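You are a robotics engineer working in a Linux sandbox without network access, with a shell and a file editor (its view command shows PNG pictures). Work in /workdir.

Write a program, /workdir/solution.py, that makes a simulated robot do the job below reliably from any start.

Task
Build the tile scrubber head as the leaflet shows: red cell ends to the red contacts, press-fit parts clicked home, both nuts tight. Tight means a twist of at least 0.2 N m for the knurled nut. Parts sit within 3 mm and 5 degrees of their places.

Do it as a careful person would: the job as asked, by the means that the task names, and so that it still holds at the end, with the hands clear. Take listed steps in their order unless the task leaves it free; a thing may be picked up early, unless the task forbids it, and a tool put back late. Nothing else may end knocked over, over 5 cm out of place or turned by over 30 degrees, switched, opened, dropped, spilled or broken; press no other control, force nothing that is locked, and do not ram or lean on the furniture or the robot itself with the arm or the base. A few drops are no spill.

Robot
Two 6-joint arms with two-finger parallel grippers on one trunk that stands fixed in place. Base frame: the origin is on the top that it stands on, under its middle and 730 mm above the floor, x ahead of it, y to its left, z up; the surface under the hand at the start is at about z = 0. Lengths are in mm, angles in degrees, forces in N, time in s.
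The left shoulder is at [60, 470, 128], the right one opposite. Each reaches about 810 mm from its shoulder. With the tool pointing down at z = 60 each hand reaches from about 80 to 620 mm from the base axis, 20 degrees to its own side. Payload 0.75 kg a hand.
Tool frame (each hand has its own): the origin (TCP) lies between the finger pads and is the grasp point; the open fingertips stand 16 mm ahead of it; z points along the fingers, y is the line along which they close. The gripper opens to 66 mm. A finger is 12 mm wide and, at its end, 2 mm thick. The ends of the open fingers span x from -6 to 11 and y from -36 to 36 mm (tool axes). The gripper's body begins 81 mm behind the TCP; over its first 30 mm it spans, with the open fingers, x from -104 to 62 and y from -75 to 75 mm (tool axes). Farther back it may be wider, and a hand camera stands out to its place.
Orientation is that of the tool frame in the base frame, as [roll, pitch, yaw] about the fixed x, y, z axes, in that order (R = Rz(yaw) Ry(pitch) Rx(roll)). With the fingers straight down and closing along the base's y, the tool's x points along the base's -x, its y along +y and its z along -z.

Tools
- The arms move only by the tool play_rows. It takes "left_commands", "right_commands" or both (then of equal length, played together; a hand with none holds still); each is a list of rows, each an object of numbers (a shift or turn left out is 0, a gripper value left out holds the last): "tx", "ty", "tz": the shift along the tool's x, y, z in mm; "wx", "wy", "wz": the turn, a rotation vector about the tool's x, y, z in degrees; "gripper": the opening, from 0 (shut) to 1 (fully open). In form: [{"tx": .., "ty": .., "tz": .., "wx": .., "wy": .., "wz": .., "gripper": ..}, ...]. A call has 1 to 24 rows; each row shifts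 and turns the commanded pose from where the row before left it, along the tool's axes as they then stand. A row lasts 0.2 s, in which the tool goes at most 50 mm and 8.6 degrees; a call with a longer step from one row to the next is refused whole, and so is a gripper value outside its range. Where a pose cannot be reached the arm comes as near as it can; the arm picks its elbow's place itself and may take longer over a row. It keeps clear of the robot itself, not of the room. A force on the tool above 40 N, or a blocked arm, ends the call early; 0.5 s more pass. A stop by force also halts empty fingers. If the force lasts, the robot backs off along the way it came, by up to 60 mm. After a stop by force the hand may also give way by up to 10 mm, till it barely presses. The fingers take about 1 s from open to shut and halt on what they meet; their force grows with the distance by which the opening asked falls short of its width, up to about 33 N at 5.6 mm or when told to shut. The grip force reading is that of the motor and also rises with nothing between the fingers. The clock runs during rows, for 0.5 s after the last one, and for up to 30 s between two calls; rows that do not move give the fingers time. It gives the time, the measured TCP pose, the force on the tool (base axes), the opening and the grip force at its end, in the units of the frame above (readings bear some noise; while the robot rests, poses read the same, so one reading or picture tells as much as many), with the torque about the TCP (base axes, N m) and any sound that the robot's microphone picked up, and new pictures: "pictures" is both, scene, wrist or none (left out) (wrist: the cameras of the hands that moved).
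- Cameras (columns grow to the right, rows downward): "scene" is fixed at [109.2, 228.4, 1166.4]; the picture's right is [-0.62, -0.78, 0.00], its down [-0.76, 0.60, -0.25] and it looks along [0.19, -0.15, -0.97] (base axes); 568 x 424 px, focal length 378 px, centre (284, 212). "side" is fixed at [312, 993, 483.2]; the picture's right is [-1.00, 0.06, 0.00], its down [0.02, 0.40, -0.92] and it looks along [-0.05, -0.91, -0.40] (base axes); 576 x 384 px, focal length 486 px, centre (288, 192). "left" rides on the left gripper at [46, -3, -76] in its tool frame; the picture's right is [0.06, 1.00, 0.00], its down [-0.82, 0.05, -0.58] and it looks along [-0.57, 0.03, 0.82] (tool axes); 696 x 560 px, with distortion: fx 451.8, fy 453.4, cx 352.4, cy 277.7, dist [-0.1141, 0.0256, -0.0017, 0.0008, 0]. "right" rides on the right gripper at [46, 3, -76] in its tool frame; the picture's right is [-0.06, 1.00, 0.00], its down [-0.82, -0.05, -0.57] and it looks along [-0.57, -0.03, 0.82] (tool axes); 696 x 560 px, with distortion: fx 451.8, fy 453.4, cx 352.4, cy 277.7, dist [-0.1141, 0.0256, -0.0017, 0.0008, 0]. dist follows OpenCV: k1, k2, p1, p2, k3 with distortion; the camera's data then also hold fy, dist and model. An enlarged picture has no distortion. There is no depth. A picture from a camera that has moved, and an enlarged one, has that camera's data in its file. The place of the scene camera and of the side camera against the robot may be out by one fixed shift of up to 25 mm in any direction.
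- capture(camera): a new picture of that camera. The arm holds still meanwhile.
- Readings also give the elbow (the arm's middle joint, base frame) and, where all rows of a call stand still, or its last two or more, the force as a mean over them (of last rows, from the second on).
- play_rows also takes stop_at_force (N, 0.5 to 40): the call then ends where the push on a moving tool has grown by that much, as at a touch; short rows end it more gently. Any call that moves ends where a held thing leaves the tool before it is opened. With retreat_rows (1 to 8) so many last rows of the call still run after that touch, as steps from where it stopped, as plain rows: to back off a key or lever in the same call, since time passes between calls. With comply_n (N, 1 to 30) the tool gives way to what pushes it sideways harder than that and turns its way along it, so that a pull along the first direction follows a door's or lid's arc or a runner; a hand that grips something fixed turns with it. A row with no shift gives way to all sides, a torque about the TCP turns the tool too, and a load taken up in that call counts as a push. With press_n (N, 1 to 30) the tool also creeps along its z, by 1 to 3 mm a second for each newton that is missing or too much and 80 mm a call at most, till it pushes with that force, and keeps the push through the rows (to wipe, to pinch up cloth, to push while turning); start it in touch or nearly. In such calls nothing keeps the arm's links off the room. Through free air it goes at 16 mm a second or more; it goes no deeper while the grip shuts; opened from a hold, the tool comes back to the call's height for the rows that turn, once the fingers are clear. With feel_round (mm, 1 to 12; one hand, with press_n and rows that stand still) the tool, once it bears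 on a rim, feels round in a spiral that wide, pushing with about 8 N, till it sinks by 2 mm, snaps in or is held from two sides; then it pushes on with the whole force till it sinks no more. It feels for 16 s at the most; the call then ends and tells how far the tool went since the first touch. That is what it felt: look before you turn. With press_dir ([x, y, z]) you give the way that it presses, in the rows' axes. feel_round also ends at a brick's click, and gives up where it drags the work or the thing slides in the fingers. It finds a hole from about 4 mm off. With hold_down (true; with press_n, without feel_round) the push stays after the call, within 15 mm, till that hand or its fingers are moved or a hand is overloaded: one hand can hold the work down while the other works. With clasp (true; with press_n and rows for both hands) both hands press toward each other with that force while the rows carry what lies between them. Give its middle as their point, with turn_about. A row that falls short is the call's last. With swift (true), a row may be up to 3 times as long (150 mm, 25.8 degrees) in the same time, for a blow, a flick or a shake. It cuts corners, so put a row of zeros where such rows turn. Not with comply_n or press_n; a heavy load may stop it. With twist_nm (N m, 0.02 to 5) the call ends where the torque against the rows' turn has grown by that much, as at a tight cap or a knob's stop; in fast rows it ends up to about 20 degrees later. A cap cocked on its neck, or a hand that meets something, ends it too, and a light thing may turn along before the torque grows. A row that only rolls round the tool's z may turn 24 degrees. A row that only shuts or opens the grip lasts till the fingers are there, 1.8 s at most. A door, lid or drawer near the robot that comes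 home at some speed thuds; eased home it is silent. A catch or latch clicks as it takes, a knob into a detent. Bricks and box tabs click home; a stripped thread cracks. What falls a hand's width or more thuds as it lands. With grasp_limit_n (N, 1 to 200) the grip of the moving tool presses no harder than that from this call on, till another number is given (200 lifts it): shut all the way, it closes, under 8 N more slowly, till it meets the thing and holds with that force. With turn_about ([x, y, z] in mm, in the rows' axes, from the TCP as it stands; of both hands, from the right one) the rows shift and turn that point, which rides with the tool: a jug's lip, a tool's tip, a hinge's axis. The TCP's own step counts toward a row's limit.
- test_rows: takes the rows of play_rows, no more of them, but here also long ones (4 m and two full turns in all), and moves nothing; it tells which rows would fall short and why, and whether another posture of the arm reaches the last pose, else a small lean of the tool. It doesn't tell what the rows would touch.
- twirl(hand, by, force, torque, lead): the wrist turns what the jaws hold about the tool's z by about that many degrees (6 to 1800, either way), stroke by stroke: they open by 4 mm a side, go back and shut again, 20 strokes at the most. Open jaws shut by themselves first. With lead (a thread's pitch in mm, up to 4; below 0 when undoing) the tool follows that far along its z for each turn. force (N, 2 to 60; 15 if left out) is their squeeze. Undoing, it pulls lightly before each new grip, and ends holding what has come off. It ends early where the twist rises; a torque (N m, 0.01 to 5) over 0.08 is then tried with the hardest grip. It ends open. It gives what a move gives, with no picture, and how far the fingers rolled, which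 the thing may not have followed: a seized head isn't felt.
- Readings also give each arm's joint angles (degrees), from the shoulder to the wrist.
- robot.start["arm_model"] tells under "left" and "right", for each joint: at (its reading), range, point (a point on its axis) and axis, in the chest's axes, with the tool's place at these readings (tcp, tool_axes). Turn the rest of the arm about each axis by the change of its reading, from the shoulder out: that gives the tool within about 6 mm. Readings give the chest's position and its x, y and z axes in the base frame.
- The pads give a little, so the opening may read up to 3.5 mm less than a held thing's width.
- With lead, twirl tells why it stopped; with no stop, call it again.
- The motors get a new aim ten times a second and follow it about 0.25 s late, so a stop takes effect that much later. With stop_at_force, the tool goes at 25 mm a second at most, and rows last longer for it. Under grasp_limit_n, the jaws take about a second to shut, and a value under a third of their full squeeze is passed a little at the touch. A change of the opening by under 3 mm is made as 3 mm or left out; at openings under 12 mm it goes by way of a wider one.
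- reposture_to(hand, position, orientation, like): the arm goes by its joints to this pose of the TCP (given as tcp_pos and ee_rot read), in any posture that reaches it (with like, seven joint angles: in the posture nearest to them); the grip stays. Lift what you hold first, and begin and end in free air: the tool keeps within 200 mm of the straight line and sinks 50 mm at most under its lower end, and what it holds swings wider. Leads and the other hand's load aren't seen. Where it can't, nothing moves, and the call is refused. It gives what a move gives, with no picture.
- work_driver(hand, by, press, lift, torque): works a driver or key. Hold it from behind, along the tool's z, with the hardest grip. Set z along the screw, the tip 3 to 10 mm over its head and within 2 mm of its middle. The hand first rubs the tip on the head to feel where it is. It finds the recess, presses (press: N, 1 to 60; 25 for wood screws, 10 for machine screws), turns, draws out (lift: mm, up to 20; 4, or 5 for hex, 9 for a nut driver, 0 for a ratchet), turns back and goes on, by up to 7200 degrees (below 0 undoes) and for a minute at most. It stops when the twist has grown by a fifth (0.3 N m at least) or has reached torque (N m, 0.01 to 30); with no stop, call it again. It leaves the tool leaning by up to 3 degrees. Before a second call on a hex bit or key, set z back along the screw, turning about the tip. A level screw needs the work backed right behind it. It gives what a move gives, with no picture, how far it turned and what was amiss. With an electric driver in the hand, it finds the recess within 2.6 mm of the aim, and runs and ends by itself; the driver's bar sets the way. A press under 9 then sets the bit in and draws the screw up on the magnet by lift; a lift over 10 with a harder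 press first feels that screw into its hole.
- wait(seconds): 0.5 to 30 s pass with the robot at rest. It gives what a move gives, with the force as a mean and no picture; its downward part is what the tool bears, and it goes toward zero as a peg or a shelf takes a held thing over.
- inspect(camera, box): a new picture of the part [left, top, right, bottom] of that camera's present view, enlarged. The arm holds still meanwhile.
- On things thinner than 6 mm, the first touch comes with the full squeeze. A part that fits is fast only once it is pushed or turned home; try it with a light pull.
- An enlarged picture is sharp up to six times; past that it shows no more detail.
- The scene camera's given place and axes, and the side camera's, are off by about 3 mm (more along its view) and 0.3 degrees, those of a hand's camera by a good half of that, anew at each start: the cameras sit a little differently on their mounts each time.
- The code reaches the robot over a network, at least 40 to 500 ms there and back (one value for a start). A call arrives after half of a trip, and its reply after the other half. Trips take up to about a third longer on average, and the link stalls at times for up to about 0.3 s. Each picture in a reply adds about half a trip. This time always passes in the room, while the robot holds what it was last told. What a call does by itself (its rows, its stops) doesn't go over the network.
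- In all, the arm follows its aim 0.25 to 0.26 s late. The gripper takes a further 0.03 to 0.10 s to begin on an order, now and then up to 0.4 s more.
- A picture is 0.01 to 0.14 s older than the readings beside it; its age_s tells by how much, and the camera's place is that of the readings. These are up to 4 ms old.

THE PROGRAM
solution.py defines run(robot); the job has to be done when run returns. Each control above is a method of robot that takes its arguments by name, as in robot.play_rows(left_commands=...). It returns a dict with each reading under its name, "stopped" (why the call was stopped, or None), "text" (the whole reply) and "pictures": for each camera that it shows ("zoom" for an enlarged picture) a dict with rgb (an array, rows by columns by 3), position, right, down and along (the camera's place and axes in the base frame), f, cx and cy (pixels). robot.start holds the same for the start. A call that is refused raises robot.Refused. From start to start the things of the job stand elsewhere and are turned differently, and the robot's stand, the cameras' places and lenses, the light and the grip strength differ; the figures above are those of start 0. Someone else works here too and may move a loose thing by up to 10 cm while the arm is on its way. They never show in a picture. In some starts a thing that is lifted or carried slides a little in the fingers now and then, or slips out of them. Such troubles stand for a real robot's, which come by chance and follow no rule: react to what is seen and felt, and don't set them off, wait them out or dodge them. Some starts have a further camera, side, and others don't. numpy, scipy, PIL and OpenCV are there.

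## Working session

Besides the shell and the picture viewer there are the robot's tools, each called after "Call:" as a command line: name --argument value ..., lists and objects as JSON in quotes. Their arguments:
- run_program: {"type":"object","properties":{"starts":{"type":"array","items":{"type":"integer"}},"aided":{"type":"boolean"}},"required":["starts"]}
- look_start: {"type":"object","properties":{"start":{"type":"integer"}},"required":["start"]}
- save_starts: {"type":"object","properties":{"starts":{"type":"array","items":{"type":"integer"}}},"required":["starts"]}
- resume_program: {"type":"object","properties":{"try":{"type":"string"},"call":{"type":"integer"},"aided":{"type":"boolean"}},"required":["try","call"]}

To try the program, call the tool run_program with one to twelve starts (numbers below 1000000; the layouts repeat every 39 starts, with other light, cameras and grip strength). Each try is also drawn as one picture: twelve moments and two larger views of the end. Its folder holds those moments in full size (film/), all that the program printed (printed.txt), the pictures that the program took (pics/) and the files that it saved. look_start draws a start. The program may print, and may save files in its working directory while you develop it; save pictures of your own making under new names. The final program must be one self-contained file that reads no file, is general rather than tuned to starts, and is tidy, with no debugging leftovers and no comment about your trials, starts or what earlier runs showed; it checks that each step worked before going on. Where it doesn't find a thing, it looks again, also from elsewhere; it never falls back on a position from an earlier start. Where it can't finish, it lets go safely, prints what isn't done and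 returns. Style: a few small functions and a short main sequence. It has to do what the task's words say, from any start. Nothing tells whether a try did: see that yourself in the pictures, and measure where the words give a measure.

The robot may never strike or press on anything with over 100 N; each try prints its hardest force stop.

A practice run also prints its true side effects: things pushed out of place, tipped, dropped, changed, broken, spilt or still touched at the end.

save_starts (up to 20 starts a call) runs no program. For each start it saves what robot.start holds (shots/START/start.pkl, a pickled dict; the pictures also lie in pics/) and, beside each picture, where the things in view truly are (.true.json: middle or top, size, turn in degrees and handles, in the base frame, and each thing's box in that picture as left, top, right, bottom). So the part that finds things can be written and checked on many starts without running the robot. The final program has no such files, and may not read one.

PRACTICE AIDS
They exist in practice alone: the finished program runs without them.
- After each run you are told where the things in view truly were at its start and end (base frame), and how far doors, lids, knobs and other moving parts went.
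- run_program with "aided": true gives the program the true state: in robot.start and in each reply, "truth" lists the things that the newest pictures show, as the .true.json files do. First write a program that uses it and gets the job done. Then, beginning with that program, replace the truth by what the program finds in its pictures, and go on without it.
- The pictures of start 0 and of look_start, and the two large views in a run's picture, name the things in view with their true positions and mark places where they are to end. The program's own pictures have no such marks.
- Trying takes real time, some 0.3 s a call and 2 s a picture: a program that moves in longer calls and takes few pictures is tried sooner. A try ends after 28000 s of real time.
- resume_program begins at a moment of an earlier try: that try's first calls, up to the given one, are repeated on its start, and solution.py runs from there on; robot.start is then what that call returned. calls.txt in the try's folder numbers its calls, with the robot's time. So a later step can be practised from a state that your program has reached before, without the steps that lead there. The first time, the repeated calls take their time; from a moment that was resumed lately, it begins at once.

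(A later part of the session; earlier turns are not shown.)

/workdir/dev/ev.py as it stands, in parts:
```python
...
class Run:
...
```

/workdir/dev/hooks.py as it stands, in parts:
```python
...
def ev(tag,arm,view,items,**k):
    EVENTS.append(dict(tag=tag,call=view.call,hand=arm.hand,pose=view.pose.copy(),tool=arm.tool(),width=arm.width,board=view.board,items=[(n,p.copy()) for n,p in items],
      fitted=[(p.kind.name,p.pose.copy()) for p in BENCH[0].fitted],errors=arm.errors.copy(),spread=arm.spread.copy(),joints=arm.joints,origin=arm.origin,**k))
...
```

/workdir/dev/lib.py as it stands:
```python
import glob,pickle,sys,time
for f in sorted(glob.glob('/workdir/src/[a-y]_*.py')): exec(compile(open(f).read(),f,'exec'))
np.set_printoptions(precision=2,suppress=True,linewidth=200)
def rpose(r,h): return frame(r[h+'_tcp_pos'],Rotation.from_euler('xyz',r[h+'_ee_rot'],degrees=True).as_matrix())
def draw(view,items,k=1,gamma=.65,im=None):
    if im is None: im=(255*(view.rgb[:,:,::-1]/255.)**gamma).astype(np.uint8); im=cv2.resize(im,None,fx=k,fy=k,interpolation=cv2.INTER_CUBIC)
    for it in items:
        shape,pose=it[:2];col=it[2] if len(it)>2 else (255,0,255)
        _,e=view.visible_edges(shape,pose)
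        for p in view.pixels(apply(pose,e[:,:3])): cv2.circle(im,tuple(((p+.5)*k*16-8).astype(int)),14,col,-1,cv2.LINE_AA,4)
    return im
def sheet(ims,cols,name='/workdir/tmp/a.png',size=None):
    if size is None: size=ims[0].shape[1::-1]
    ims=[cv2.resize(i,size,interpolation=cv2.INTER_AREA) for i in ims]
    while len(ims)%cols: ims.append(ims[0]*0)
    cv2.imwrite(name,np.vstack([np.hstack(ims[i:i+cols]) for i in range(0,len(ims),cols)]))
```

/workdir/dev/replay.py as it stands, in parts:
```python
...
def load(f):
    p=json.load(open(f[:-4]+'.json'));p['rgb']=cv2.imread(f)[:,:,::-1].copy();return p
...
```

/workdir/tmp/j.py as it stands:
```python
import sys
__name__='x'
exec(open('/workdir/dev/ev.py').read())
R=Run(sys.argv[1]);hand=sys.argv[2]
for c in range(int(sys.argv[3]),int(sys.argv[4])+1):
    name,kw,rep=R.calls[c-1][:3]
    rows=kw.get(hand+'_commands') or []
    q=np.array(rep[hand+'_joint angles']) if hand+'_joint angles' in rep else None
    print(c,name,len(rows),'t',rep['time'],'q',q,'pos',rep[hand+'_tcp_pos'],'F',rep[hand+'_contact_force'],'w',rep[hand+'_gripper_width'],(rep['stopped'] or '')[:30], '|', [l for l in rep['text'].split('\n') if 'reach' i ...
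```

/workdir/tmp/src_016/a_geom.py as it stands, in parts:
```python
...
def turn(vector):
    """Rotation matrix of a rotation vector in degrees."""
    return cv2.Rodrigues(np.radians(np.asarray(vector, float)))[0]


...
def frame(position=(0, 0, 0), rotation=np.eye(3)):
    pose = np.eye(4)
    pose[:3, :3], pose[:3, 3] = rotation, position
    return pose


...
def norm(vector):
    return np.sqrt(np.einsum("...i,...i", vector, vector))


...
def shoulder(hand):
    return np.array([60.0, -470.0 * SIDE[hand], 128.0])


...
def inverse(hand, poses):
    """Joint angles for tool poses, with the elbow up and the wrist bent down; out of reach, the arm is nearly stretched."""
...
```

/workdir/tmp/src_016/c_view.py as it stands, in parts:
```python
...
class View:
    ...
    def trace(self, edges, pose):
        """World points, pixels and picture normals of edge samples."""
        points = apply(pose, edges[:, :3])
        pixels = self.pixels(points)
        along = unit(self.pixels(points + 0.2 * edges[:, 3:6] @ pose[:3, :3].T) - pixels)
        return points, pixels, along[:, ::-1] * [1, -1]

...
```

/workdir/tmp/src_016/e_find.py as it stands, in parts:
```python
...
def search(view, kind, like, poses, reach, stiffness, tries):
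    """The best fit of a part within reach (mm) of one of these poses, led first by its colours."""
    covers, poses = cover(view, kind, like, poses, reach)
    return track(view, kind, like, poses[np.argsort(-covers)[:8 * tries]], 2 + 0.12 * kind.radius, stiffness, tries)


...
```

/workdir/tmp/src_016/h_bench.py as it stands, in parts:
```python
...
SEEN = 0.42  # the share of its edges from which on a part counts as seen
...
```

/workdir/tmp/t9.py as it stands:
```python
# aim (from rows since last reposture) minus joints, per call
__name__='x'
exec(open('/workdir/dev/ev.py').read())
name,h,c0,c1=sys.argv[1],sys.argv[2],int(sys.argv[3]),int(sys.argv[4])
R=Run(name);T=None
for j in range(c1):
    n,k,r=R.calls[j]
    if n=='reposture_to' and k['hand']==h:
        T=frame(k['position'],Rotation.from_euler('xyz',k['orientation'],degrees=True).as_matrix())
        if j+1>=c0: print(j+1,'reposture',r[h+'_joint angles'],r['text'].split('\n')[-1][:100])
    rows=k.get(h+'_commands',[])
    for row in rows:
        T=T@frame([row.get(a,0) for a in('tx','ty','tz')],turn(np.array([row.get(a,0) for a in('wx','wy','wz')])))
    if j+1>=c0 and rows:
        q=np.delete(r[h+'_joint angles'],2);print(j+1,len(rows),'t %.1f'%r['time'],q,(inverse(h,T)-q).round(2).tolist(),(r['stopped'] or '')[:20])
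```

```bash
cd /workdir; cat > tmp/t12.py <<'E'
__name__='x'
exec(open('/workdir/dev/ev.py').read())
np.set_printoptions(precision=2,suppress=True,linewidth=200)
def pose(r,h): return frame(r[h+'_tcp_pos'],Rotation.from_euler('xyz',r[h+'_ee_rot'],degrees=True).as_matrix())
def rad(h,T): return norm(T[:3,3]-200*T[:3,2]-shoulder(h))
name,h,c0,c1=sys.argv[1],sys.argv[2],int(sys.argv[3]),int(sys.argv[4])
R=Run(name);T=None;out=[]
for j,(n,k,r) in enumerate(R.calls[:c1]):
    if r.get('stopped'): T=None;out.append('STOP')
    if n=='reposture_to' and k['hand']==h: T=frame(k['position'],Rotation.from_euler('xyz',k['orientation'],degrees=True).as_matrix());out.append('REPOST')
    rows=k.get(h+'_commands',[])
    if T is None or not rows: continue
    lo=200
    for row in rows: T=T@frame([row.get(a,0) for a in('tx','ty','tz')],turn(np.array([row.get(a,0) for a in('wx','wy','wz')])));lo=min(lo,inverse(h,T)[2])
    P=pose(r,h);q=inverse(h,P);slope=-303*np.sin(np.radians(q[2]-11.3)/2)*math.pi/180
    if len(rows)>3 and j>=c0: out.append('%d:q%.0f(%.0f) %.1f'%(j+1,q[2],lo,-((inverse(h,T)-q)[2]+.35)*slope))
print(' | '.join(out))
E
python3 tmp/t12.py 016:17 left 0 262 | cut -c1-2600; python3 tmp/t12.py 016:3 left 0 260 | cut -c1-3000
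```

```text
REPOST | 15:q79(78) -1.5 | 16:q68(67) -0.9 | 17:q71(68) 1.2 | 18:q99(71) 2.0 | 19:q106(100) 1.7 | 26:q29(29) -0.2 | 27:q29(29) -0.2 | 28:q33(30) -0.8 | 30:q32(31) -1.2 | 32:q30(31) 1.2 | 33:q29(30) 0.7 | 35:q27(28) 1.1 | 36:q93(27) 1.5 | 38:q96(94) 2.9 | 39:q94(94) 1.0 | 40:q69(68) -0.3 | 41:q74(69) 2.5 | 45:q75(74) 0.3 | 46:q74(73) -0.6 | 47:q74(73) -0.4 | 48:q75(74) 2.7 | 49:q74(74) -0.8 | 50:q100(74) 0.2 | 51:q104(101) 2.8 | 55:q104(103) -1.5 | 56:q49(49) 0.9 | 57:q54(49) 1.5 | 58:q52(51) -1.4 | 59:q55(51) 0.1 | 60:q51(50) -0.6 | 61:q50(50) 1.5 | 62:q56(50) 1.5 | 68:q52(52) 0.6 | 69:q80(52) 1.7 | 70:q106(82) 1.5 | STOP | REPOST | 101:q59(58) -0.4 | 102:q59(59) 0.6 | 103:q112(59) 2.2 | 104:q78(77) -0.7 | 105:q71(70) -0.8 | 106:q91(70) 0.1 | 107:q89(89) -0.6 | 108:q106(89) 0.5 | 120:q67(67) -0.7 | 121:q65(64) -0.8 | 122:q72(66) 2.5 | 123:q75(73) 1.0 | 125:q77(76) 0.8 | 127:q75(75) 0.2 | 128:q87(75) 2.4 | 129:q92(88) 0.3 | 130:q93(93) 1.5 | 131:q92(91) -2.0 | 133:q120(91) 2.0 | 134:q131(121) 2.4 | 135:q129(128) -1.2 | 137:q129(128) 0.2 | 138:q128(128) -0.8 | 140:q128(128) -0.8 | 141:q83(83) -1.7 | 142:q77(76) -1.8 | 143:q78(77) -0.6 | 144:q74(74) 0.1 | 145:q74(74) 0.2 | 146:q74(74) -0.0 | 147:q74(72) -1.8 | 148:q73(72) -1.0 | 149:q73(70) 0.3 | 150:q73(73) 0.0 | 151:q73(73) -0.4 | 152:q73(72) -0.8 | 153:q75(74) 0.8 | 154:q73(72) -1.7 | 155:q46(45) -0.9 | 157:q46(45) -0.5 | 158:q46(46) -0.5 | 162:q46(44) -2.5 | 163:q82(45) -1.5 | 164:q90(83) 0.6 | 167:q88(87) -0.8 | 169:q86(85) -1.7 | STOP | REPOST | 175:q106(105) -1.0 | 187:q79(79) 1.0 | 188:q85(80) 0.3 | 192:q85(84) -1.9 | 193:q69(68) -1.3 | 194:q69(68) -0.1 | 195:q69(69) -0.6 | 198:q68(66) -2.9 | 199:q106(67) 0.9 | 213:q95(94) -2.5 | 214:q86(85) -2.8 | 215:q90(86) -0.3 | 219:q90(88) -2.4 | 220:q43(40) -3.3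 | 221:q44(42) -1.6 | 222:q45(43) -1.9 | 223:q45(44) -1.0 | 224:q45(45) 0.4 | 226:q41(39) -2.1 | 227:q108(40) -0.7 | 228:q112(109) 1.7 | 232:q111(110) -1.6 | 233:q39(37) -2.1 | 234:q40(38) -1.8 | 235:q42(40) -2.1 | 236:q33(30) -2.8 | 237:q35(31) -2.1 | 238:q57(34) -2.2 | 239:q64(56) -1.5 | 241:q64(63) -1.6 | 243:q65(63) -2.0 | 244:q65(64) -1.7 | 245:q65(64) -1.7 | 247:q64(62) -3.0 | 248:q46(44) -1.8 | 249:q46(44) -3.1 | 250:q45(42) -4.2 | 251:q46(44) -2.5 | 252:q47(45) -2.0 | 253:q48(46) -2.5 | 254:q49(47) -1.7 | 255:q50(48) -2.2 | 256:q48(45) -4.1 | 257:q49(47) -2.8 | 258:q46(43) -3.2 | 259:q48(45) -2.2 | 260:q49(47) -2.7 | 261:q50(48) -3.2 | 262:q48(45) -3.5
REPOST | 15:q78(77) -1.4 | 17:q69(68) -1.4 | 18:q71(69) 0.1 | 19:q96(71) 1.9 | 20:q106(98) 1.6 | 47:q51(50) -1.5 | 48:q51(50) -0.9 | 49:q59(52) 0.7 | 50:q54(53) -1.1 | 51:q99(54) 2.9 | 52:q106(103) 0.5 | 64:q67(66) -0.3 | 65:q66(66) 0.7 | 66:q74(68) 1.7 | 70:q73(73) -1.1 | 71:q49(49) 0.2 | 72:q50(49) -0.4 | 73:q50(49) -0.3 | 78:q48(47) -1.3 | 79:q101(47) 1.6 | 99:q116(107) 0.2 | 100:q111(111) -1.3 | 102:q112(111) 0.5 | 104:q111(110) -3.2 | 105:q73(73) -0.0 | 106:q73(73) 0.4 | 107:q74(73) 2.3 | 108:q73(72) -0.5 | 109:q81(73) 0.4 | 110:q87(82) 1.2 | 112:q92(87) 2.0 | 113:q92(92) -0.6 | 115:q91(90) -1.7 | 116:q48(47) -0.8 | 117:q53(48) 0.1 | 118:q54(53) -0.4 | 119:q54(53) -0.6 | 120:q55(54) -1.3 | 121:q57(55) -1.1 | 122:q58(57) 1.5 | 123:q58(57) -0.6 | 124:q58(57) -1.2 | 125:q58(57) -1.6 | 126:q58(56) -1.7 | 127:q57(55) -2.2 | 128:q55(53) -3.1 | 129:q57(53) -1.2 | 130:q57(56) -1.4 | 131:q55(53) -2.5 | 132:q93(54) -1.5 | 134:q92(91) -1.0 | 135:q90(89) -2.0 | 136:q106(90) 1.7 | 148:q84(83) -2.3 | 150:q90(84) -0.4 | 152:q91(90) 1.2 | 154:q90(89) -2.6 | 155:q48(47) -1.4 | 156:q48(47) -0.8 | 157:q49(48) -1.2 | 158:q50(49)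 -0.4 | 159:q48(46) -3.4 | 160:q49(47) -1.9 | 161:q46(44) -1.9 | 162:q47(45) -1.5 | 163:q47(46) -1.3 | 164:q49(47) -2.5 | 165:q49(48) -1.0 | 168:q47(46) -1.6 | 169:q82(47) -0.5 | 170:q90(83) 0.3 | 174:q86(84) -3.6 | 175:q56(54) -2.7 | 176:q56(55) -1.6 | 177:q57(56) -0.9 | 178:q59(56) 0.4 | 181:q57(56) -2.0 | 182:q106(56) 0.9 | 198:q94(92) -4.4 | 199:q99(93) 0.1 | 202:q100(99) -0.9 | 204:q98(97) -3.6 | 205:q42(40) -1.7 | 206:q44(41) -3.0 | 207:q45(43) -2.9 | 208:q43(40) -3.4 | 209:q44(42) -1.8 | 210:q45(43) -1.5 | 211:q46(44) -2.6 | 212:q43(40) -2.8 | 213:q44(41) -2.5 | 214:q40(37) -3.9 | 215:q46(39) -3.4 | 216:q48(45) -3.8 | 217:q50(47) -3.5 | 218:q46(44) -3.1 | 219:q47(45) -3.0 | 220:q49(46) -3.6 | 221:q46(44) -3.4 | 222:q47(45) -3.2 | 223:q48(46) -1.9 | 224:q48(46) -3.3 | 225:q44(42) -2.2 | 226:q107(43) -0.2 | 227:q112(108) -0.9 | 229:q112(111) -2.1 | 231:q113(112) -3.0 | 233:q111(109) -4.4 | 234:q41(39) -1.9 | 235:q42(40) -2.6 | 236:q43(41) -2.0 | 237:q44(42) -2.8 | 238:q42(39) -3.7 | 239:q44(41) -3.4 | 240:q45(43) -2.6 | 241:q41(39) -3.2 | 242:q43(40) -3.1 | 243:q38(36) -2.5 | 244:q41(38) -1.5 | 245:q42(40) -2.3 | 246:q43(41) -2.0 | 247:q41(38) -3.5 | 248:q42(39) -2.9 | 249:q44(41) -3.0 | 250:q40(38) -3.1 | 251:q42(39) -2.6 | 252:q43(41) -2.7 | 253:q39(36) -3.6 | 254:q113(38) -1.1 | 255:q113(113) -0.2 | 256:q111(110) -2.8 | 257:q106(105) -3.4 | 258:q106(105) -3.1
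```

```bash
cd /workdir; for a in "15 left 424 427" "15 left 447 449" "15 left 469 483" "5 left 342 344" "3 left 539 540" "8 left 386 390" "16 left 377 380"; do set -- $a; python3 tmp/t9.py 016:$1 $2 $3 $4 | cut -c1-120; echo; done
```

```text
424 5 t 997.5 [ 49.5  49.   37.1   2.8  82.7 147.2] [0.07, 0.01, -1.7, -0.14, 0.94, -0.48] 
425 6 t 999.4 [ 49.4  49.   37.7   2.8  81.7 147. ] [0.19, -0.43, -1.06, -0.06, 0.39, -0.28] 
426 5 t 1001.0 [ 49.4  48.8  38.    2.8  81.8 146.8] [-0.0, -2.66, -0.73, -0.04, 0.22, 0.07] 
427 15 t 1005.8 [  47.7   48.1   38.     1.3   81.2 -147.8] [1.74, -0.52, -0.69, 1.45, 1.12, -5.33] stopped in row 15 (l

447 5 t 1035.4 [ 49.4  49.8  35.8   3.1  83.8 147. ] [0.05, -0.66, -0.32, -0.23, 0.27, -0.01] 
448 5 t 1037.0 [ 49.4  50.   35.5   3.   84.2 147.1] [0.06, -3.22, 0.15, 0.04, -0.32, -0.06] 
449 15 t 1042.6 [  48.2   49.2   35.4    2.2   84.6 -152.8] [1.22, -0.6, -0.38, 0.77, -0.15, -0.16] stopped in row 15 (l

469 5 t 1072.0 [ 49.5  49.4  36.5   2.8  83.1 147.1] [0.05, -0.45, -0.76, 0.21, 0.1, 0.29] 
470 4 t 1073.4 [ 49.5  49.5  36.5   2.9  83.3 147.1] [0.01, -2.75, -0.3, -0.2, -0.01, 0.06] 
471 15 t 1078.0 [  49.6   49.4   36.2    3.2   82.7 -152.3] [-0.1, -1.27, 0.06, -0.36, 0.74, -0.54] 
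472 16 t 1082.0 [ 49.7  49.6  36.    3.   83.  147. ] [-0.05, -1.56, -0.2, 0.12, -0.02, 0.16] 
473 5 t 1084.1 [ 49.5  49.6  36.2   3.   83.5 147.2] [-0.09, -0.52, -0.54, -0.28, 0.32, 0.36] 
474 15 t 1089.0 [  49.7   49.7   35.9    2.8   82.9 -152.2] [-0.12, -1.52, -0.1, 0.06, 0.81, -0.24] 
475 16 t 1093.0 [ 49.7  49.5  35.5   2.9  83.3 147.2] [0.02, -1.17, -0.07, -0.15, -0.1, 0.36] 
476 6 t 1095.3 [ 49.5  50.4  34.6   2.9  84.6 147.3] [-0.09, -1.09, 0.44, -0.06, -0.36, 0.32] 
477 4 t 1096.7 [ 49.5  50.3  33.8   2.8  85.1 147.3] [0.04, -2.38, 0.2, -0.0, -0.24, 0.13] 
478 15 t 1101.9 [  49.6   50.    33.6    2.9   84.9 -152.4] [-0.08, -1.36, 0.04, -0.18, 0.21, -0.17] 
479 16 t 1105.9 [ 49.6  50.1  33.2   3.   85.2 146.9] [-0.01, -1.71, -0.03, -0.13, -0.25, 0.53] 
480 5 t 1108.0 [ 49.5  50.3  33.7   2.9  85.2 147.2] [-0.11, -0.2, -0.9, -0.04, 0.6, 0.43] 
481 3 t 1109.2 [ 49.5  50.6  34.1   2.8  85.2 147.3] [0.03, -0.43, -0.76, -0.01, 0.14, 0.02] 
482 15 t 1114.3 [  49.5   50.8   33.2    2.6   84.  -152.3] [0.04, -1.68, 0.6, 0.09, 1.26, -0.38] 
483 16 t 1118.3 [ 49.4  50.5  32.8   2.7  84.4 147. ] [0.11, -1.18, 0.14, -0.13, -0.38, 0.32] 

342 6 t 858.4 [ 49.8  48.4  37.2   1.1  82.6 150. ] [-0.09, -2.39, -1.08, -0.04, 0.32, 0.18] 
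343 5 t 860.7 [ 49.7  49.4  36.9   1.1  83.1 150. ] [0.14, -0.54, -0.21, -0.15, -0.4, 0.26] 
344 15 t 865.6 [  47.9   49.1   36.7   -0.3   82.7 -147. ] [1.91, -0.91, -0.36, 1.26, 0.55, -2.74] stopped in row 15 (l

539 5 t 1311.9 [ 49.6  49.   37.1  -0.3  84.4 149.2] [0.23, -0.03, -1.27, -0.01, 0.25, -0.13] 
540 15 t 1315.0 [47.6 48.6 37.3 -1.4 83.4 43.8] [2.05, -0.9, -0.55, 1.2, 0.98, -194.73] stopped in row 8 (le

386 15 t 943.5 [  48.2   50.6   33.2    4.4   86.8 -154.3] [-0.1, -1.11, -0.39, 0.01, 0.64, -0.74] 
387 16 t 947.6 [ 48.1  51.   30.7   4.3  88.  144.8] [0.04, -1.86, 2.2, 0.07, -1.38, 0.16] 
388 8 t 950.4 [ 48.3  50.2  35.5   4.3  85.3 145. ] [-0.34, -1.25, 0.84, 0.25, -0.63, 0.01] 
389 4 t 952.0 [ 48.3  50.1  33.8   4.2  86.1 145.1] [-0.08, -2.58, 1.29, 0.09, -0.82, -0.13] 
390 15 t 956.1 [ 48.9  50.2  32.9   4.6  87.3 -79. ] [-0.67, -1.73, 0.76, -0.4, -1.37, -76.03] stopped in row 13 (l

377 16 t 856.4 [ 49.4  59.3  16.8  -0.3  96.2 149.1] [0.11, -3.36, 2.62, 0.02, -1.41, 0.44] 
378 4 t 858.2 [ 49.4  58.8  18.4  -0.3  95.1 149.1] [0.02, -1.48, 1.02, 0.09, -0.45, 0.08] 
379 2 t 859.5 [ 49.5  59.9  13.8  -0.2  97.7 149.1] [-0.07, -3.29, 5.62, -0.05, -3.43, 0.08] 
380 2 t 860.5 [ 49.5  58.7  18.3   0.1  95.6 129.9] [0.09, -3.26, 1.12, -0.14, -1.07, -0.72] 
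```

```bash
cd /workdir; python3 - <<'E'
import pickle,numpy as np
for s,c0,c1 in ((5,338,385),(3,533,562),(7,326,362)):
  L=pickle.load(open(f'/workdir/runs/016_start{s}/log.pkl','rb'));last=None
  for i,(n,k,r) in enumerate(L['calls'],1):
    if c0<=i<=c1:
      for t in r.get('truth') or []:
        if 'nut' in str(t.get('name')) and t['centre'][0]>420:
            v=(t['centre'],t['yaw'],t['tilt'])
            if v!=last: print(s,i,n,v);last=v
E
awk '$1>=342 && $1<=385' runs/016_start5/trace.txt | grep -v register | sed 's/  */ /g' | cut -c1-110 | head -32
```

```text
5 338 play_rows ([450.0, 6.0, 100.0], 162.0, 0)
5 339 play_rows ([450.0, 6.0, 93.0], 161.0, 0)
5 344 play_rows ([450.0, 6.0, 93.0], 53.0, 0)
5 362 play_rows ([450.0, 6.0, 92.0], 117.0, 0)
5 363 play_rows ([450.0, 6.0, 92.0], 116.0, 0)
5 366 play_rows ([450.0, 6.0, 91.0], 174.0, 0)
5 369 play_rows ([450.0, 6.0, 90.0], -125.0, 0)
5 370 play_rows ([450.0, 6.0, 90.0], -126.0, 0)
5 372 play_rows ([450.0, 6.0, 89.0], -65.0, 0)
5 376 play_rows ([450.0, 6.0, 89.0], -64.0, 0)
5 377 play_rows ([450.0, 6.0, 90.0], -84.0, 0)
5 378 play_rows ([450.0, 6.0, 90.0], -103.0, 0)
5 379 play_rows ([450.0, 6.0, 89.0], -124.0, 0)
5 380 play_rows ([450.0, 6.0, 89.0], -144.0, 0)
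5 381 play_rows ([450.0, 6.0, 89.0], -165.0, 0)
5 382 play_rows ([450.0, 6.0, 89.0], 175.0, 0)
5 383 play_rows ([450.0, 6.0, 89.0], 155.0, 0)
5 384 play_rows ([450.0, 6.0, 89.0], 136.0, 0)
5 385 play_rows ([450.0, 6.0, 89.0], 116.0, 0)
7 326 play_rows ([449.0, -47.0, 98.0], 103.0, 1)
7 327 play_rows ([450.0, -46.0, 93.0], 102.0, 0)
7 332 play_rows ([450.0, -46.0, 92.0], -172.0, 0)
7 333 play_rows ([450.0, -46.0, 92.0], -171.0, 0)
7 351 play_rows ([450.0, -46.0, 91.0], -117.0, 0)
7 354 play_rows ([450.0, -46.0, 91.0], -57.0, 0)
7 358 play_rows ([450.0, -46.0, 90.0], 3.0, 0)
7 360 play_rows ([451.0, -46.0, 89.0], 63.0, 0)
 342 858.4 SEEN s0.75 e63 [ 0.6 -0.5 -1. 0.8 0.1 0. ]
 343 860.7 dip 5.6 push 0 went [-0.6 1.3 -8.4] F [-13.5 16.5 -3.2]
 344 865.6 STOPPED stopped in row 15 (left hand): the held thing left the tool; the commanded pose is now the
 344 865.6 SETBACK in roll stopped in row 15 (left hand): the held thing left the tool; the commanded pose is 
 345 869.1 let go 15 w15.0
 356 876.7 survey origin [390.1 -0.4 17. ] missing [] inside [] scene moved [-0.5 0.7 0. -0. 0. 0.3]
 356 876.7 PART 12 knurled nut cpu 101
 359 896.2 SEEN s0.78 e64 [ 0.5 -0.7 -1.7 1.7 0.7 -0. ]
 360 899.0 stroke from [ 2.8 -1. 17.5] to [-0.7 0.9 -5.3] [ 0.7 0.5 -0.1]
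 361 900.7 dip -5.3 push 0 went [0.2 0.1 6.1] F [-8.8 11.1 -7.5]
 362 905.2 roll 300 J6 -149.4 tip [58.8 -1.8 74.3] w25.1 M 0.05 F [-0.4, 0.2, -2.9] 10.1
 363 909.3 roll -300 J6 149.7 tip [58.2 -1.7 72. ] w35.0 M -0.01 F [-3.3, 3.8, -2.7] 0.1
 363 909.3 SEEN s0.77 e66 [ 0.8 -1. -2.2 0.3 -0.6 -0. ]
 364 911.7 stroke from [ 1.6 -3. 0.7] to [ 0.2 -0.1 -2.1] [ 0.5 0.7 -0. ]
 365 913.2 dip -2.1 push 0 went [ 0.3 -0.1 4.4] F [-10.3 12.5 -7.5]
 366 917.7 roll 300 J6 -149.5 tip [56.7 -1.4 74.6] w24.9 M 0.05 F [-11.7, 13.4, -9.7] 9.6
 367 921.8 roll -300 J6 149.7 tip [56.7 -1.2 76.1] w35.0 M -0.01 F [-16.5, 20.2, -7.7] 0.1
 367 921.8 SEEN s0.78 e66 [ 0.7 -0.9 -3. 0.7 -0.3 -0. ]
 368 924.0 stroke from [ 0.5 -2.2 5.2] to [-0.3 -0.3 0.3] [ 0.9 0.8 -0.2]
 369 928.5 roll 300 J6 -149.2 tip [56.9 -1.3 75.3] w24.9 M 0.07 F [-13.6, 15.4, -7.6] 10.1
 370 932.6 roll -300 J6 149.7 tip [57.5 -1.9 73.1] w34.6 M -0.06 F [16.5, -20.9, 4.8] 0.0
 370 932.6 SEEN s0.79 e68 [ 0.7 -0.9 -3.8 0.7 -0.1 -0. ]
 371 934.8 stroke from [ 1. -2.8 2.6] to [0.7 0.5 1.7] [0.7 0.6 0. ]
 372 939.6 roll 300 J6 -149.7 tip [57.2 -1.4 76.1] w24.5 M 0.05 F [-6.1, 5.9, -3.5] 9.3
 373 943.7 roll -300 J6 149.8 tip [57.4 -2.1 76.5] w34.6 M -0.05 F [4.2, -5.3, 0.7] 0.1
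 373 943.7 SEEN s0.80 e68 [ 0.7 -0.9 -4.7 0.5 -0.2 -0. ]
 374 946.0 stroke from [ 1. -3.1 6.9] to [ 0. 0.8 -2.5] [ 0.9 0.8 -0.1]
 375 947.5 dip -2.5 push 0 went [-0. 0.5 -0.6] F [ 12. -14.6 0.1]
 376 948.8 roll 0 J6 149.6 tip [56.7 1.9 65.9] w24.1 M -0.01 F [19.4, -22.3, 11.5] 33.3
 377 950.0 roll 20 J6 130.6 tip [57.9 2. 66.2] w24.3 M 0.07 F [3.8, -3.1, -0.2] 32.6
 378 951.1 roll 20 J6 111.1 tip [59.2 1.8 66.7] w24.5 M 0.15 F [11.2, -12.7, 3.6] 32.8
 379 952.3 roll 20 J6 90.5 tip [60.7 0.6 66.6] w24.7 M 0.07 F [9.2, -11.7, 2.1] 32.7
```

```bash
cd /workdir; grep -h TRIAL runs/016_start*/trace.txt | cut -c1-150; for s in 1 3 5 7 8 10 13 14 15 16 17 18; do echo -n "$s: "; awk '/ PART /{p=$4;o=""} /dip 1.0 push/{for(i=1;i<=NF;i++)if($i=="push")q=$(i+1);n[p]++;l[p]=q} /STOPPED/{st[p]++} /HEARD snap/{printf "%s:%d/%ds ",p,n[p]+1,st[p]}END{print ""}' runs/016_start$s/trace.txt; done;  awk '/PART 7/{f=1} /PART 8/{f=0} f' runs/016_start1/trace.txt | grep -e dip -e STOP -e HEARD -e TRIAL -e place| sed 's/  */ /g; s/stopped in row.*limit//; s/(the reading//' | cut -c1-90 | head -40
```

```text
  83  206.2   TRIAL press_n False [7.2, -7.3, 35.3] oints allow a turn about the tool's z of: [130.0, -210.0] chest position: [-0.1, 0.1, 128.1] chest
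  84  207.2   TRIAL press_n False [-6.6, 6.2, -3.4] 0]] stops so far: 8, the hardest at 50 N stopped in row 2 (left hand): the force on the tool passe
 227  552.0   TRIAL press_n False [-4.2, 5.0, -0.7] ]] stops so far: 14, the hardest at 51 N stopped in row 7 (left hand): the force on the tool passe
 229  555.3   TRIAL press_n False [-13.9, 17.4, -5.0] ]] stops so far: 15, the hardest at 51 N stopped in row 8 (left hand): the force on the tool pas
 255  601.4   TRIAL press_n True [6.3, 8.2, 36.1]  turn about the tool's z of: [170.0, -170.0] chest position: [-0.1, 0.1, 128.1] chest axes: [[1.0, 0
 654 1491.5   TRIAL press_n False [-11.0, 20.1, -5.7] ]] stops so far: 30, the hardest at 52 N stopped in row 3 (left hand): the force on the tool pas
 656 1494.3   TRIAL press_n False [-7.8, 13.8, -5.0] ]] stops so far: 31, the hardest at 52 N stopped in row 5 (left hand): the force on the tool pass
 192  555.5   TRIAL press_n False [0.1, -1.0, 35.1] ints allow a turn about the tool's z of: [190.0, -160.0] chest position: [-0.0, -0.1, 128.1] chest
 193  556.9   TRIAL press_n False [6.6, -9.3, 6.2] 0]] stops so far: 8, the hardest at 47 N stopped in row 3 (left hand): the force on the tool passed
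 112  305.2   TRIAL press_n False [1.3, 4.6, 36.8] allow a turn about the tool's z of: [300.0, -50.0] chest position: [-0.1, 0.1, 127.9] chest axes: [
 113  306.7   TRIAL press_n False [1.6, 3.5, 2.9] ]] stops so far: 6, the hardest at 49 N stopped in row 3 (right hand): the force on the tool passed 
 493 1439.6   TRIAL press_n False [-5.7, 9.0, -3.4] ]] stops so far: 11, the hardest at 42 N stopped in row 6 (left hand): the force on the tool passe
 494 1441.5   TRIAL press_n False [-5.4, 10.2, -3.1] ]] stops so far: 12, the hardest at 42 N stopped in row 3 (left hand): the force on the tool pass
1: 0:9/8s 1:6/1s 2:3/0s 3:2/0s 4:1/0s 7:19/13s 17:4/0s 18:11/9s 
3: 0:4/0s 1:4/0s 2:2/0s 3:2/0s 4:2/0s 7:9/2s 17:4/0s 18:2/0s 
5: 0:4/0s 1:5/0s 2:4/1s 3:2/0s 4:3/0s 7:2/0s 17:4/0s 18:4/0s 
7: 0:4/0s 1:4/0s 2:3/0s 3:2/0s 4:2/0s 7:4/0s 17:2/0s 18:8/11s 
8: 0:3/0s 1:4/0s 2:2/0s 3:2/0s 4:1/0s 7:4/0s 17:2/0s 18:4/1s 
10: 0:2/0s 1:2/0s 2:3/0s 3:1/0s 4:1/0s 7:13/9s 17:4/0s 18:4/0s 
13: 0:6/1s 1:12/5s 2:2/0s 3:1/0s 4:1/0s 7:1/0s 17:3/0s 18:2/0s 
14: 0:4/0s 1:3/0s 2:3/0s 3:1/0s 4:1/0s 7:2/0s 17:4/0s 18:4/1s 
15: 0:4/1s 1:6/1s 2:3/0s 3:1/0s 4:2/0s 7:5/1s 
16: 0:2/0s 1:8/5s 2:3/0s 3:2/0s 4:1/0s 7:2/0s 17:3/0s 18:4/1s 
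17: 0:5/0s 1:6/1s 2:3/0s 3:2/1s 4:1/0s 
18: 0:4/0s 1:5/1s 2:2/0s 3:1/0s 4:1/0s 7:1/0s 
 208 518.5 place SEAT tooltilt 13 q [ 53. 51. 36. 4. 80. -19.]
 211 529.5 dip 9.8 push 2 went [-0.4 0.8 -8.2] F [-0.6 1. 4.2]
 213 534.3 dip 1.0 push 9 went [ 0. -0.1 -1.5] F [-10.5 13.4 4.4]
 214 535.3 dip 1.0 push 15 went [-0.2 0.2 -0. ] F [ 16.8 -24.1 22. ]
 215 536.8 STOPPED  at 40 N s
 215 536.8 SETBACK in dip  at 40 N s
 216 538.0 dip 1.0 push 27 went [-0.1 0.1 0. ] F [ 1.8 -0.9 15.6]
 217 539.0 dip 1.0 push 33 went [-0. 0. -0.1] F [-9.3 14.3 13.6]
 218 540.0 dip 1.0 push 39 went [-0.1 0.1 -0.2] F [ 10.2 -13.6 25.5]
 219 541.2 dip 1.0 push 45 went [-0. 0.1 -0.1] F [-3.2 2.9 23.1]
 220 542.4 dip 1.0 push 22 went [-0. 0. -0.1] F [ 8.2 -10.4 15.8]
 221 543.7 STOPPED  at 40 N s
 221 543.7 SETBACK in dip  at 40 N s
 222 545.1 dip 1.0 push 40 went [-0.1 0.2 0.1] F [-8.6 11.6 18.7]
 223 546.1 dip 1.0 push 47 went [-0.1 0.1 0. ] F [-6.5 6.5 24.8]
 224 547.2 STOPPED  at 40 N s
 224 547.2 SETBACK in dip  at 40 N s
 225 549.0 STOPPED  at 51 N s
 225 549.0 SETBACK in dip  at 51 N s
 226 550.2 dip 1.0 push 20 went [-0.1 0.2 -0. ] F [ 10.2 -12.4 13.9]
 227 552.0 STOPPED  at 40 N s
 227 552.0 TRIAL press_n False [-4.2, 5.0, -0.7] ]] stops so far: 14, the hardest at 51 N 
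 228 553.2 dip 1.0 push 20 went [-0.1 0.2 0.1] F [ 17.3 -21.9 20.5]
 229 555.3 STOPPED  at 40 N s
 229 555.3 TRIAL press_n False [-13.9, 17.4, -5.0] ]] stops so far: 15, the hardest at 51 
 240 582.0 dip 6.6 push 2 went [-0.6 -0.7 -3.4] F [-11.7 -14.4 1.2]
 241 583.0 dip 1.0 push 9 went [-0.2 -0.2 -0.2] F [-1.3 -1.2 9.9]
 242 584.0 dip 1.0 push 15 went [-0.3 -0.2 -0.4] F [12. 13.9 21.4]
 243 585.0 dip 1.0 push 21 went [-0.1 -0.2 0. ] F [-0.7 0.2 16.7]
 244 586.1 STOPPED  at 40 N 
 244 586.1 SETBACK in dip  at 40 N 
 245 587.4 STOPPED  at 40 N 
 245 587.4 SETBACK in dip  at 40 N 
 246 588.6 dip 1.0 push 39 went [-0.2 -0.5 -0.3] F [14.2 16.1 29.7]
 247 589.5 STOPPED  at 40 N 
 247 589.5 SETBACK in dip  at 40 N 
 248 590.7 dip 1.0 push 22 went [-1.1 -1.4 -0.3] F [ -9.7 -11.2 7.7]
 249 591.9 STOPPED  at 40 N 
 249 591.9 SETBACK in dip  at 40 N 
 250 593.1 STOPPED  at 40 N 
```

```bash
cd /workdir; for a in "1 0" "1 7" "1 18" "7 18" "10 7" "13 1" "16 1" "3 7"; do set -- $a; echo "== $a: $(awk -v p=$2 '/ PART /{f=($4==p)} f' runs/016_start$1/trace.txt | grep -e 'place SEAT' | sed 's/.*tooltilt//' | tr '\n' ' ')"; awk -v p=$2 '/ PART /{f=($4==p)} f' runs/016_start$1/trace.txt | awk '/dip 1.0/{s=$0; sub(/.*push /,"",s); split(s,a," "); f=$0; sub(/.*F \[/,"",f); gsub(/\]/,"",f); split(f,b," "); printf "%d>%.0f ",a[1],b[3]} /STOPPED/{printf "X "} /TRIAL/{printf "T "} /HEARD/{printf "*%s* ",$4} /let go/{printf "| "} END{print ""}'; done; python3 tmp/j.py 016:1 left 78 96 | cut -c1-140
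```

```text
== 1 0:  7 q [ 48.  47.  47.   3.  81. -39.] 
| | | | | 9>15 15>14 21>16 27>29 X X X 22>9 X X X 24>20 X 20>7 T X T | 9>18 *snap* 15>13 | 
== 1 7:  13 q [ 53.  51.  36.   4.  80. -19.] 
| 9>4 15>22 X 27>16 33>14 39>26 45>23 22>16 X 40>19 47>25 X X 20>14 X T 20>20 X T | 9>10 15>21 21>17 X X 39>30 X 22>8 X X X 24>9 X 20>16 *snap* T | 
== 1 18:  31 q [60. 47. 42. -2. 60.  4.] 
| 9>13 15>22 X X X X 45>22 22>9 33>16 X X 24>7 X 20>8 X T 20>12 X T | 9>12 15>18 *snap* 21>28 | 
== 7 18:  32 q [59. 46. 45.  2. 57.  1.] 
| 9>16 15>23 21>14 X X X X 22>11 X X X X X 20>12 X T X T | 9>10 15>16 *snap* 21>28 | 
== 10 7:  13 q [55. 48. 43. -1. 74. 13.] 
| 9>16 15>16 21>13 X 33>20 X X 22>17 X X X 24>19 X 20>11 T X T | 9>13 15>20 21>16 27>17 33>31 X *snap* | 
== 13 1:  8 q [  51.   26.   84.   -4.   63. -126.] 
| | 9>16 15>19 21>20 27>28 33>29 X 45>31 22>16 33>24 X X 24>16 X 20>17 T X T | 9>8 *snap* 15>13 | 
== 16 1:  31 q [ 47.  48.  49.  22.  63. 129.] 
| 9>13 15>13 21>18 27>19 X X X 22>14 X X 47>26 24>9 *snap* 70>37 X | 
== 3 7:  8 q [ 48.  46.  46.   7.  84. 122.] 
| 9>9 15>25 X 27>14 33>16 39>29 45>32 22>16 X 40>21 *snap* 47>23 | 
78 play_rows 3 t 197.1 q [ 48.   46.8   0.   47.5   3.1  79.9 -38.7] pos [439.3, 32.7, 69.2] F [-10.0, 11.9, -4.1] w 12.8 stopped in row 3 (
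79 play_rows 4 t 198.9 q [ 48.   46.7   0.   47.6   3.1  79.8 -38.6] pos [439.2, 32.8, 69.1] F [-8.8, 9.6, -3.6] w 12.8 stopped in row 4 (le
80 play_rows 3 t 200.1 q [ 47.9  46.4   0.   48.3   3.3  79.3 -38.7] pos [439.2, 33.0, 69.2] F [21.1, -23.9, 20.2] w 12.8  | []
81 play_rows 4 t 201.5 q [ 47.9  46.4   0.   48.3   3.3  79.3 -38.7] pos [439.3, 32.9, 69.1] F [-7.1, 7.7, -3.5] w 12.8 stopped in row 4 (le
82 play_rows 3 t 202.7 q [ 47.9  46.4   0.   48.3   3.3  79.3 -38.7] pos [439.2, 32.9, 69.2] F [-2.7, 1.1, 6.6] w 12.8  | []
83 play_rows 15 t 206.2 q [ 48.   45.3   0.   50.3   3.2  77.4 -38.8] pos [439.0, 33.1, 69.2] F [7.2, -7.3, 35.3] w 12.8  | []
84 play_rows 3 t 207.2 q [ 48.   45.2   0.   50.5   3.2  77.2 -38.8] pos [439.1, 33.1, 69.3] F [-6.6, 6.2, -3.4] w 12.8 stopped in row 2 (le
85 play_rows 10 t 210.0 q [ 47.9  44.3   0.   46.2   3.2  81.8 -38.6] pos [439.7, 32.5, 100.9] F [0.7, 1.3, -8.2] w 19.8  | []
86 play_rows 23 t 215.6 q [100.6 -18.2   0.  106.4  -1.4  90.6 -88.5] pos [15.4, 206.7, 241.3] F [-0.8, -10.5, 2.2] w 19.8  | []
87 reposture_to 0 t 216.4 q [ 99.3 -17.3   0.  106.4  -0.3  90.7 -89.8] pos [17.5, 204.8, 237.1] F [-0.8, 3.9, -0.8] w 19.8  | []
88 reposture_to 0 t 217.3 q [ 99.1 -16.9   0.  106.4  -0.1  90.7 -90. ] pos [17.7, 204.3, 235.4] F [-0.4, 6.0, -1.7] w 19.8  | []
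89 play_rows 24 t 222.9 q [49.1 27.1  0.  43.5 -1.5 82.9  4.1] pos [431.5, 48.3, 288.2] F [-14.6, 16.4, -12.3] w 0.0  | []
90 play_rows 7 t 224.9 q [49.1 44.2  0.  45.6 -1.3 81.6  4.1] pos [443.9, 33.1, 105.1] F [-17.3, 18.9, -5.2] w 0.0  | []
91 play_rows 5 t 226.7 q [49.4 44.8  0.  46.2 -1.3 81.2  4.2] pos [441.2, 31.9, 96.0] F [2.7, -2.9, 6.6] w 0.0  | []
92 play_rows 6 t 228.4 q [49.4 45.4  0.  46.4 -1.3 81.3  4.2] pos [440.3, 32.9, 88.7] F [6.6, -7.8, 12.9] w 0.0  | []
93 play_rows 2 t 229.5 q [49.4 45.4  0.  46.5 -1.2 81.4  4.2] pos [439.6, 33.1, 88.6] F [10.0, -12.3, 18.0] w 0.0  | []
94 play_rows 2 t 230.5 q [49.4 45.3  0.  46.9 -1.2 81.3  4.1] pos [438.9, 33.9, 86.9] F [-2.4, 3.4, 13.0] w 0.0  | []
95 play_rows 10 t 233.1 q [49.4 45.5  0.  43.3 -1.1 85.3  4.1] pos [437.7, 34.9, 103.6] F [-16.0, 18.4, -5.5] w 0.0  | []
96 play_rows 24 t 239.0 q [ 85.5 -10.    0.   89.1  -0.2  89.8 -64.4] pos [87.5, 131.3, 295.0] F [1.6, -12.5, 6.5] w 0.0  | []
```

```bash
cd /workdir; python3 - <<'E'
import re,numpy as np
np.set_printoptions(precision=1,suppress=True)
for s in (1,3,5,7,8,10,13,14,15,16,18):
    p=None;D={}
    for l in open(f'/workdir/runs/016_start{s}/trace.txt'):
        m=re.search(r' PART (\d+)',l)
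        if m: p=int(m[1])
        m=re.search(r' SEEN s([\d.]+) e(-?\d+) \[(.*)\]',l)
        if m: D.setdefault(p,[]).append([float(x) for x in m[3].split()])
    print(s,'plate',np.array(D[10][-1])[[0,1,2,5]],*[f'{k}:{np.median(np.array(D[k]),axis=0)[:2]}' for k in (11,12,13,14,15,16) if k in D])
E
sed -n 1,80p src/d_parts.py | cut -c1-200
```

```text
1 plate [-0.6  0.8 -2.1 -0.6] 11:[ 0.5 -0.7] 12:[-0.1 -1.5] 13:[-0.8 -1.9] 14:[ 0.1 -0.9] 15:[-0.4 -0.1] 16:[-1.  -0.9]
3 plate [-1.4  0.7  1.6  0.2] 11:[0.5 2.1] 12:[0.5 0.9] 13:[-0.2 -0.9] 14:[ 1.1 -0.1] 15:[-0.7 -1. ] 16:[-0.2 -0.4]
5 plate [-1.8  1.3  0.7  0. ] 11:[ 0.3 -0.9] 12:[ 0.7 -0.9] 13:[-0.6 -0.8] 14:[0.6 0.1] 15:[-0.4 -0.6] 16:[-0.4  0. ]
7 plate [-0.8 -0.4  1.2 -0.2] 11:[-0.1 -0.9] 12:[0.  0.1] 13:[-0.5 -0.5] 14:[0.4 0.4] 15:[-0.6  0.4] 16:[ 0.2 -0.6]
8 plate [-0.8  0.6  1.1  0.2] 11:[ 0.1 -1.1] 12:[-1.  0.] 13:[-0.2 -1.3] 14:[-0.9 -0.9] 15:[-0.4 -1.3] 16:[-0.5  0.2]
10 plate [-1.5  1.   0.  -0. ] 11:[ 0.7 -0.8] 12:[ 0.6 -0.6] 13:[-0.8 -1.8] 14:[-0.4 -0.1] 15:[-0.3 -0.3] 16:[-0.1 -0.3]
13 plate [-1.   0.9  0.6  0. ] 11:[0.3 0.9] 12:[-0.4  0.1] 13:[-0.5 -1.4] 14:[ 0.6 -1.4] 15:[-0.8 -1. ] 16:[-0.4 -0.1]
14 plate [-2.1  1.5  0.5  0.1] 11:[ 0.1 -0.7] 12:[ 0.3 -0.5] 13:[-0.7 -0.5] 14:[-0.2  0.6] 15:[-0.4 -1.2] 16:[-0.9 -0.4]
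15 plate [-0.6  1.2  0.7 -0. ] 11:[1.3 0.2] 12:[ 1.4 -1.1]
16 plate [-0.5  0.7 -0.   0.1] 11:[0.  0.3] 12:[-0.6 -0.4] 13:[-0.5 -1. ] 14:[ 0.3 -0.2] 15:[-0.9 -0.7] 16:[0.2 0.6]
18 plate [-0.9  0.6 -0.2  0.2] 11:[0.  0.5] 12:[-0.8 -0.1]
# ---------------------------------------------------------------- the parts, in the housing's frame
# The world's origin is the middle of the housing's underside, on the board's top.

TABLE, DECK = -17.0, 27.2
RIM, BOSS = DECK + 31.45, DECK + 15.1
SOLE, SHAFT_TOP, THREAD = RIM + 0.4, BOSS + 50, 6.0
IDLER_PINS, DRIVE_PINS, STUDS = [(0, 18), (0, -18)], [(0, 60), (0, -60)], [(-56, 0), (56, 0)]
CRADLES, WELL, FUSE_SOCKET, MODULE_SOCKET = [(-43, 55), (-43, -55)], (26.9, 18), (44, 78.05), (44, -55)


def box(*spans):
    return list(itertools.product(*spans))


def housing_shape():
    shape, inside = Shape(2.5), rectangle((137.8, 231.9))
    shape.outline(inside, RIM).outline(inside, DECK).ring(14.1, DECK, WELL)
    shape.solid(box((-69, 69), (-116, 116), (0, DECK))).solid(np.vstack([circle(13, x, (29.5, 0), 12)[:, ::-1] for x in (73, 107.5)]))
    for k in (-1, 1):
        shape.line([k * 72.8, -110, RIM], [k * 72.8, 110, RIM]).line([-64, k * 119.8, RIM], [64, k * 119.8, RIM])
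        shape.solid(box((k * 68.9, k * 72.8), (-119.8, 119.8), (0, RIM)))
        shape.solid(box((-72.8, 72.8), (k * 115.95, k * 119.8), (0, RIM)))
    for at in IDLER_PINS + DRIVE_PINS:
        shape.turned([(6.26, DECK, 1), (6.26, BOSS, 1), (2.88, BOSS, 1), (2.88, BOSS + 11.8, 0), (1.84, BOSS + 13, 1)], at)
    for at in STUDS:
        shape.turned([(6.95, DECK, 1), (6.95, RIM + 0.4, 1), (3.1, RIM + 0.4, 1), (3.1, RIM + 16.1, 0), (2, RIM + 17.3, 1)], at)
    for x, y in CRADLES:
        shape.block((10.55, 50.9), DECK, DECK + 2.4, (x, y), foot=0)
        for k in (-1, 1):
            shape.block((15.6, 3.75), DECK, DECK + 16.6, (x, y + k * 35.2))
            for across in (-10.9, 10.9):
                shape.block((2.7, 5.5), DECK, DECK + 12.95, (x + across, y + k * 24))
    for at, outer, inner in ((FUSE_SOCKET, (17.75, 23.7), (10.4, 16.75)), (MODULE_SOCKET, (25.7, 37.7), (18.45, 30.8))):
        shape.block(outer, DECK, DECK + 9.25, at).outline(rectangle(inner, at), DECK + 9.25)
    return shape


def plug_shape(body, foot):
    sole = rectangle(np.subtract(foot, 3.6))
    shape = Shape(1.0).block(body, 10, 26).block(foot, 1.8, 9.99).outline(sole, 0, 0.5)
    return shape.solid(np.vstack([np.c_[sole, np.zeros(4)], np.c_[rectangle(foot), np.full(4, 1.8)]]))


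def gear_shapes(teeth, root, tip, z0, z1, hub, bore=0.0, mouth=0.0):
    """The shape with its teeth, a rough one with a smooth rim, and one with only the edges that stay as it spins."""
    middle = (root + tip) / 2
    rough = Shape(1.5).turned([(middle, z0, 1), (middle, z1, 1)])
    shapes = Shape(1.0).gear(teeth, root, tip, z0, z1), rough, Shape(1.5).solid(rough.solids[0])
    for shape in shapes:
        shape.turned(hub)
        if bore:
            shape.ring(bore, max(z1, hub[-1][1]) + 0.01).ring(mouth, -0.01)
    return shapes


def ring_shape():
    shape = Shape(2.5).ring(54.4, 0).ring(54.4, 8.5, weight=0.5).ring(20.55, 8.51).ring(20.55, 0)
    shape.ring(31.9, 29, weight=0.4).ring(53.9, 29, weight=0.4)
    return shape.hoop(20.55, 54.4, 0, 8.5).hoop(32.2, 53.6, 8.5, 28.8)


def plate_shape():
    shape = Shape(2.5).block((146, 240), 0, 4, foot=0.3).block((26.4, 5.9), 4, 23, foot=0.7)
    for at in DRIVE_PINS:
        shape.turned([(11.9, 4, 0.5), (11.9, 6.6, 1)], at).ring(7.15, 6.61, at)
    for at in STUDS:
        shape.ring(4.1, 4.01, at)
    return shape


def attitudes(most_tilt, step, spins):
    """Rotations that cover all directions of an axis up to a tilt, with these spins about the axis."""
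    found = []
    for tilt in np.arange(0, most_tilt + 1, step):
        count = max(1, round(360 / step * math.sin(math.radians(tilt))))
        found += [rz(360 * k / count) @ ry(tilt) @ rz(spin) for k in range(count) for spin in spins]
    return np.array(found)


# A stretch, from low to high along the z of its pose in the part, that fingers can hold from both sides of its y.
```

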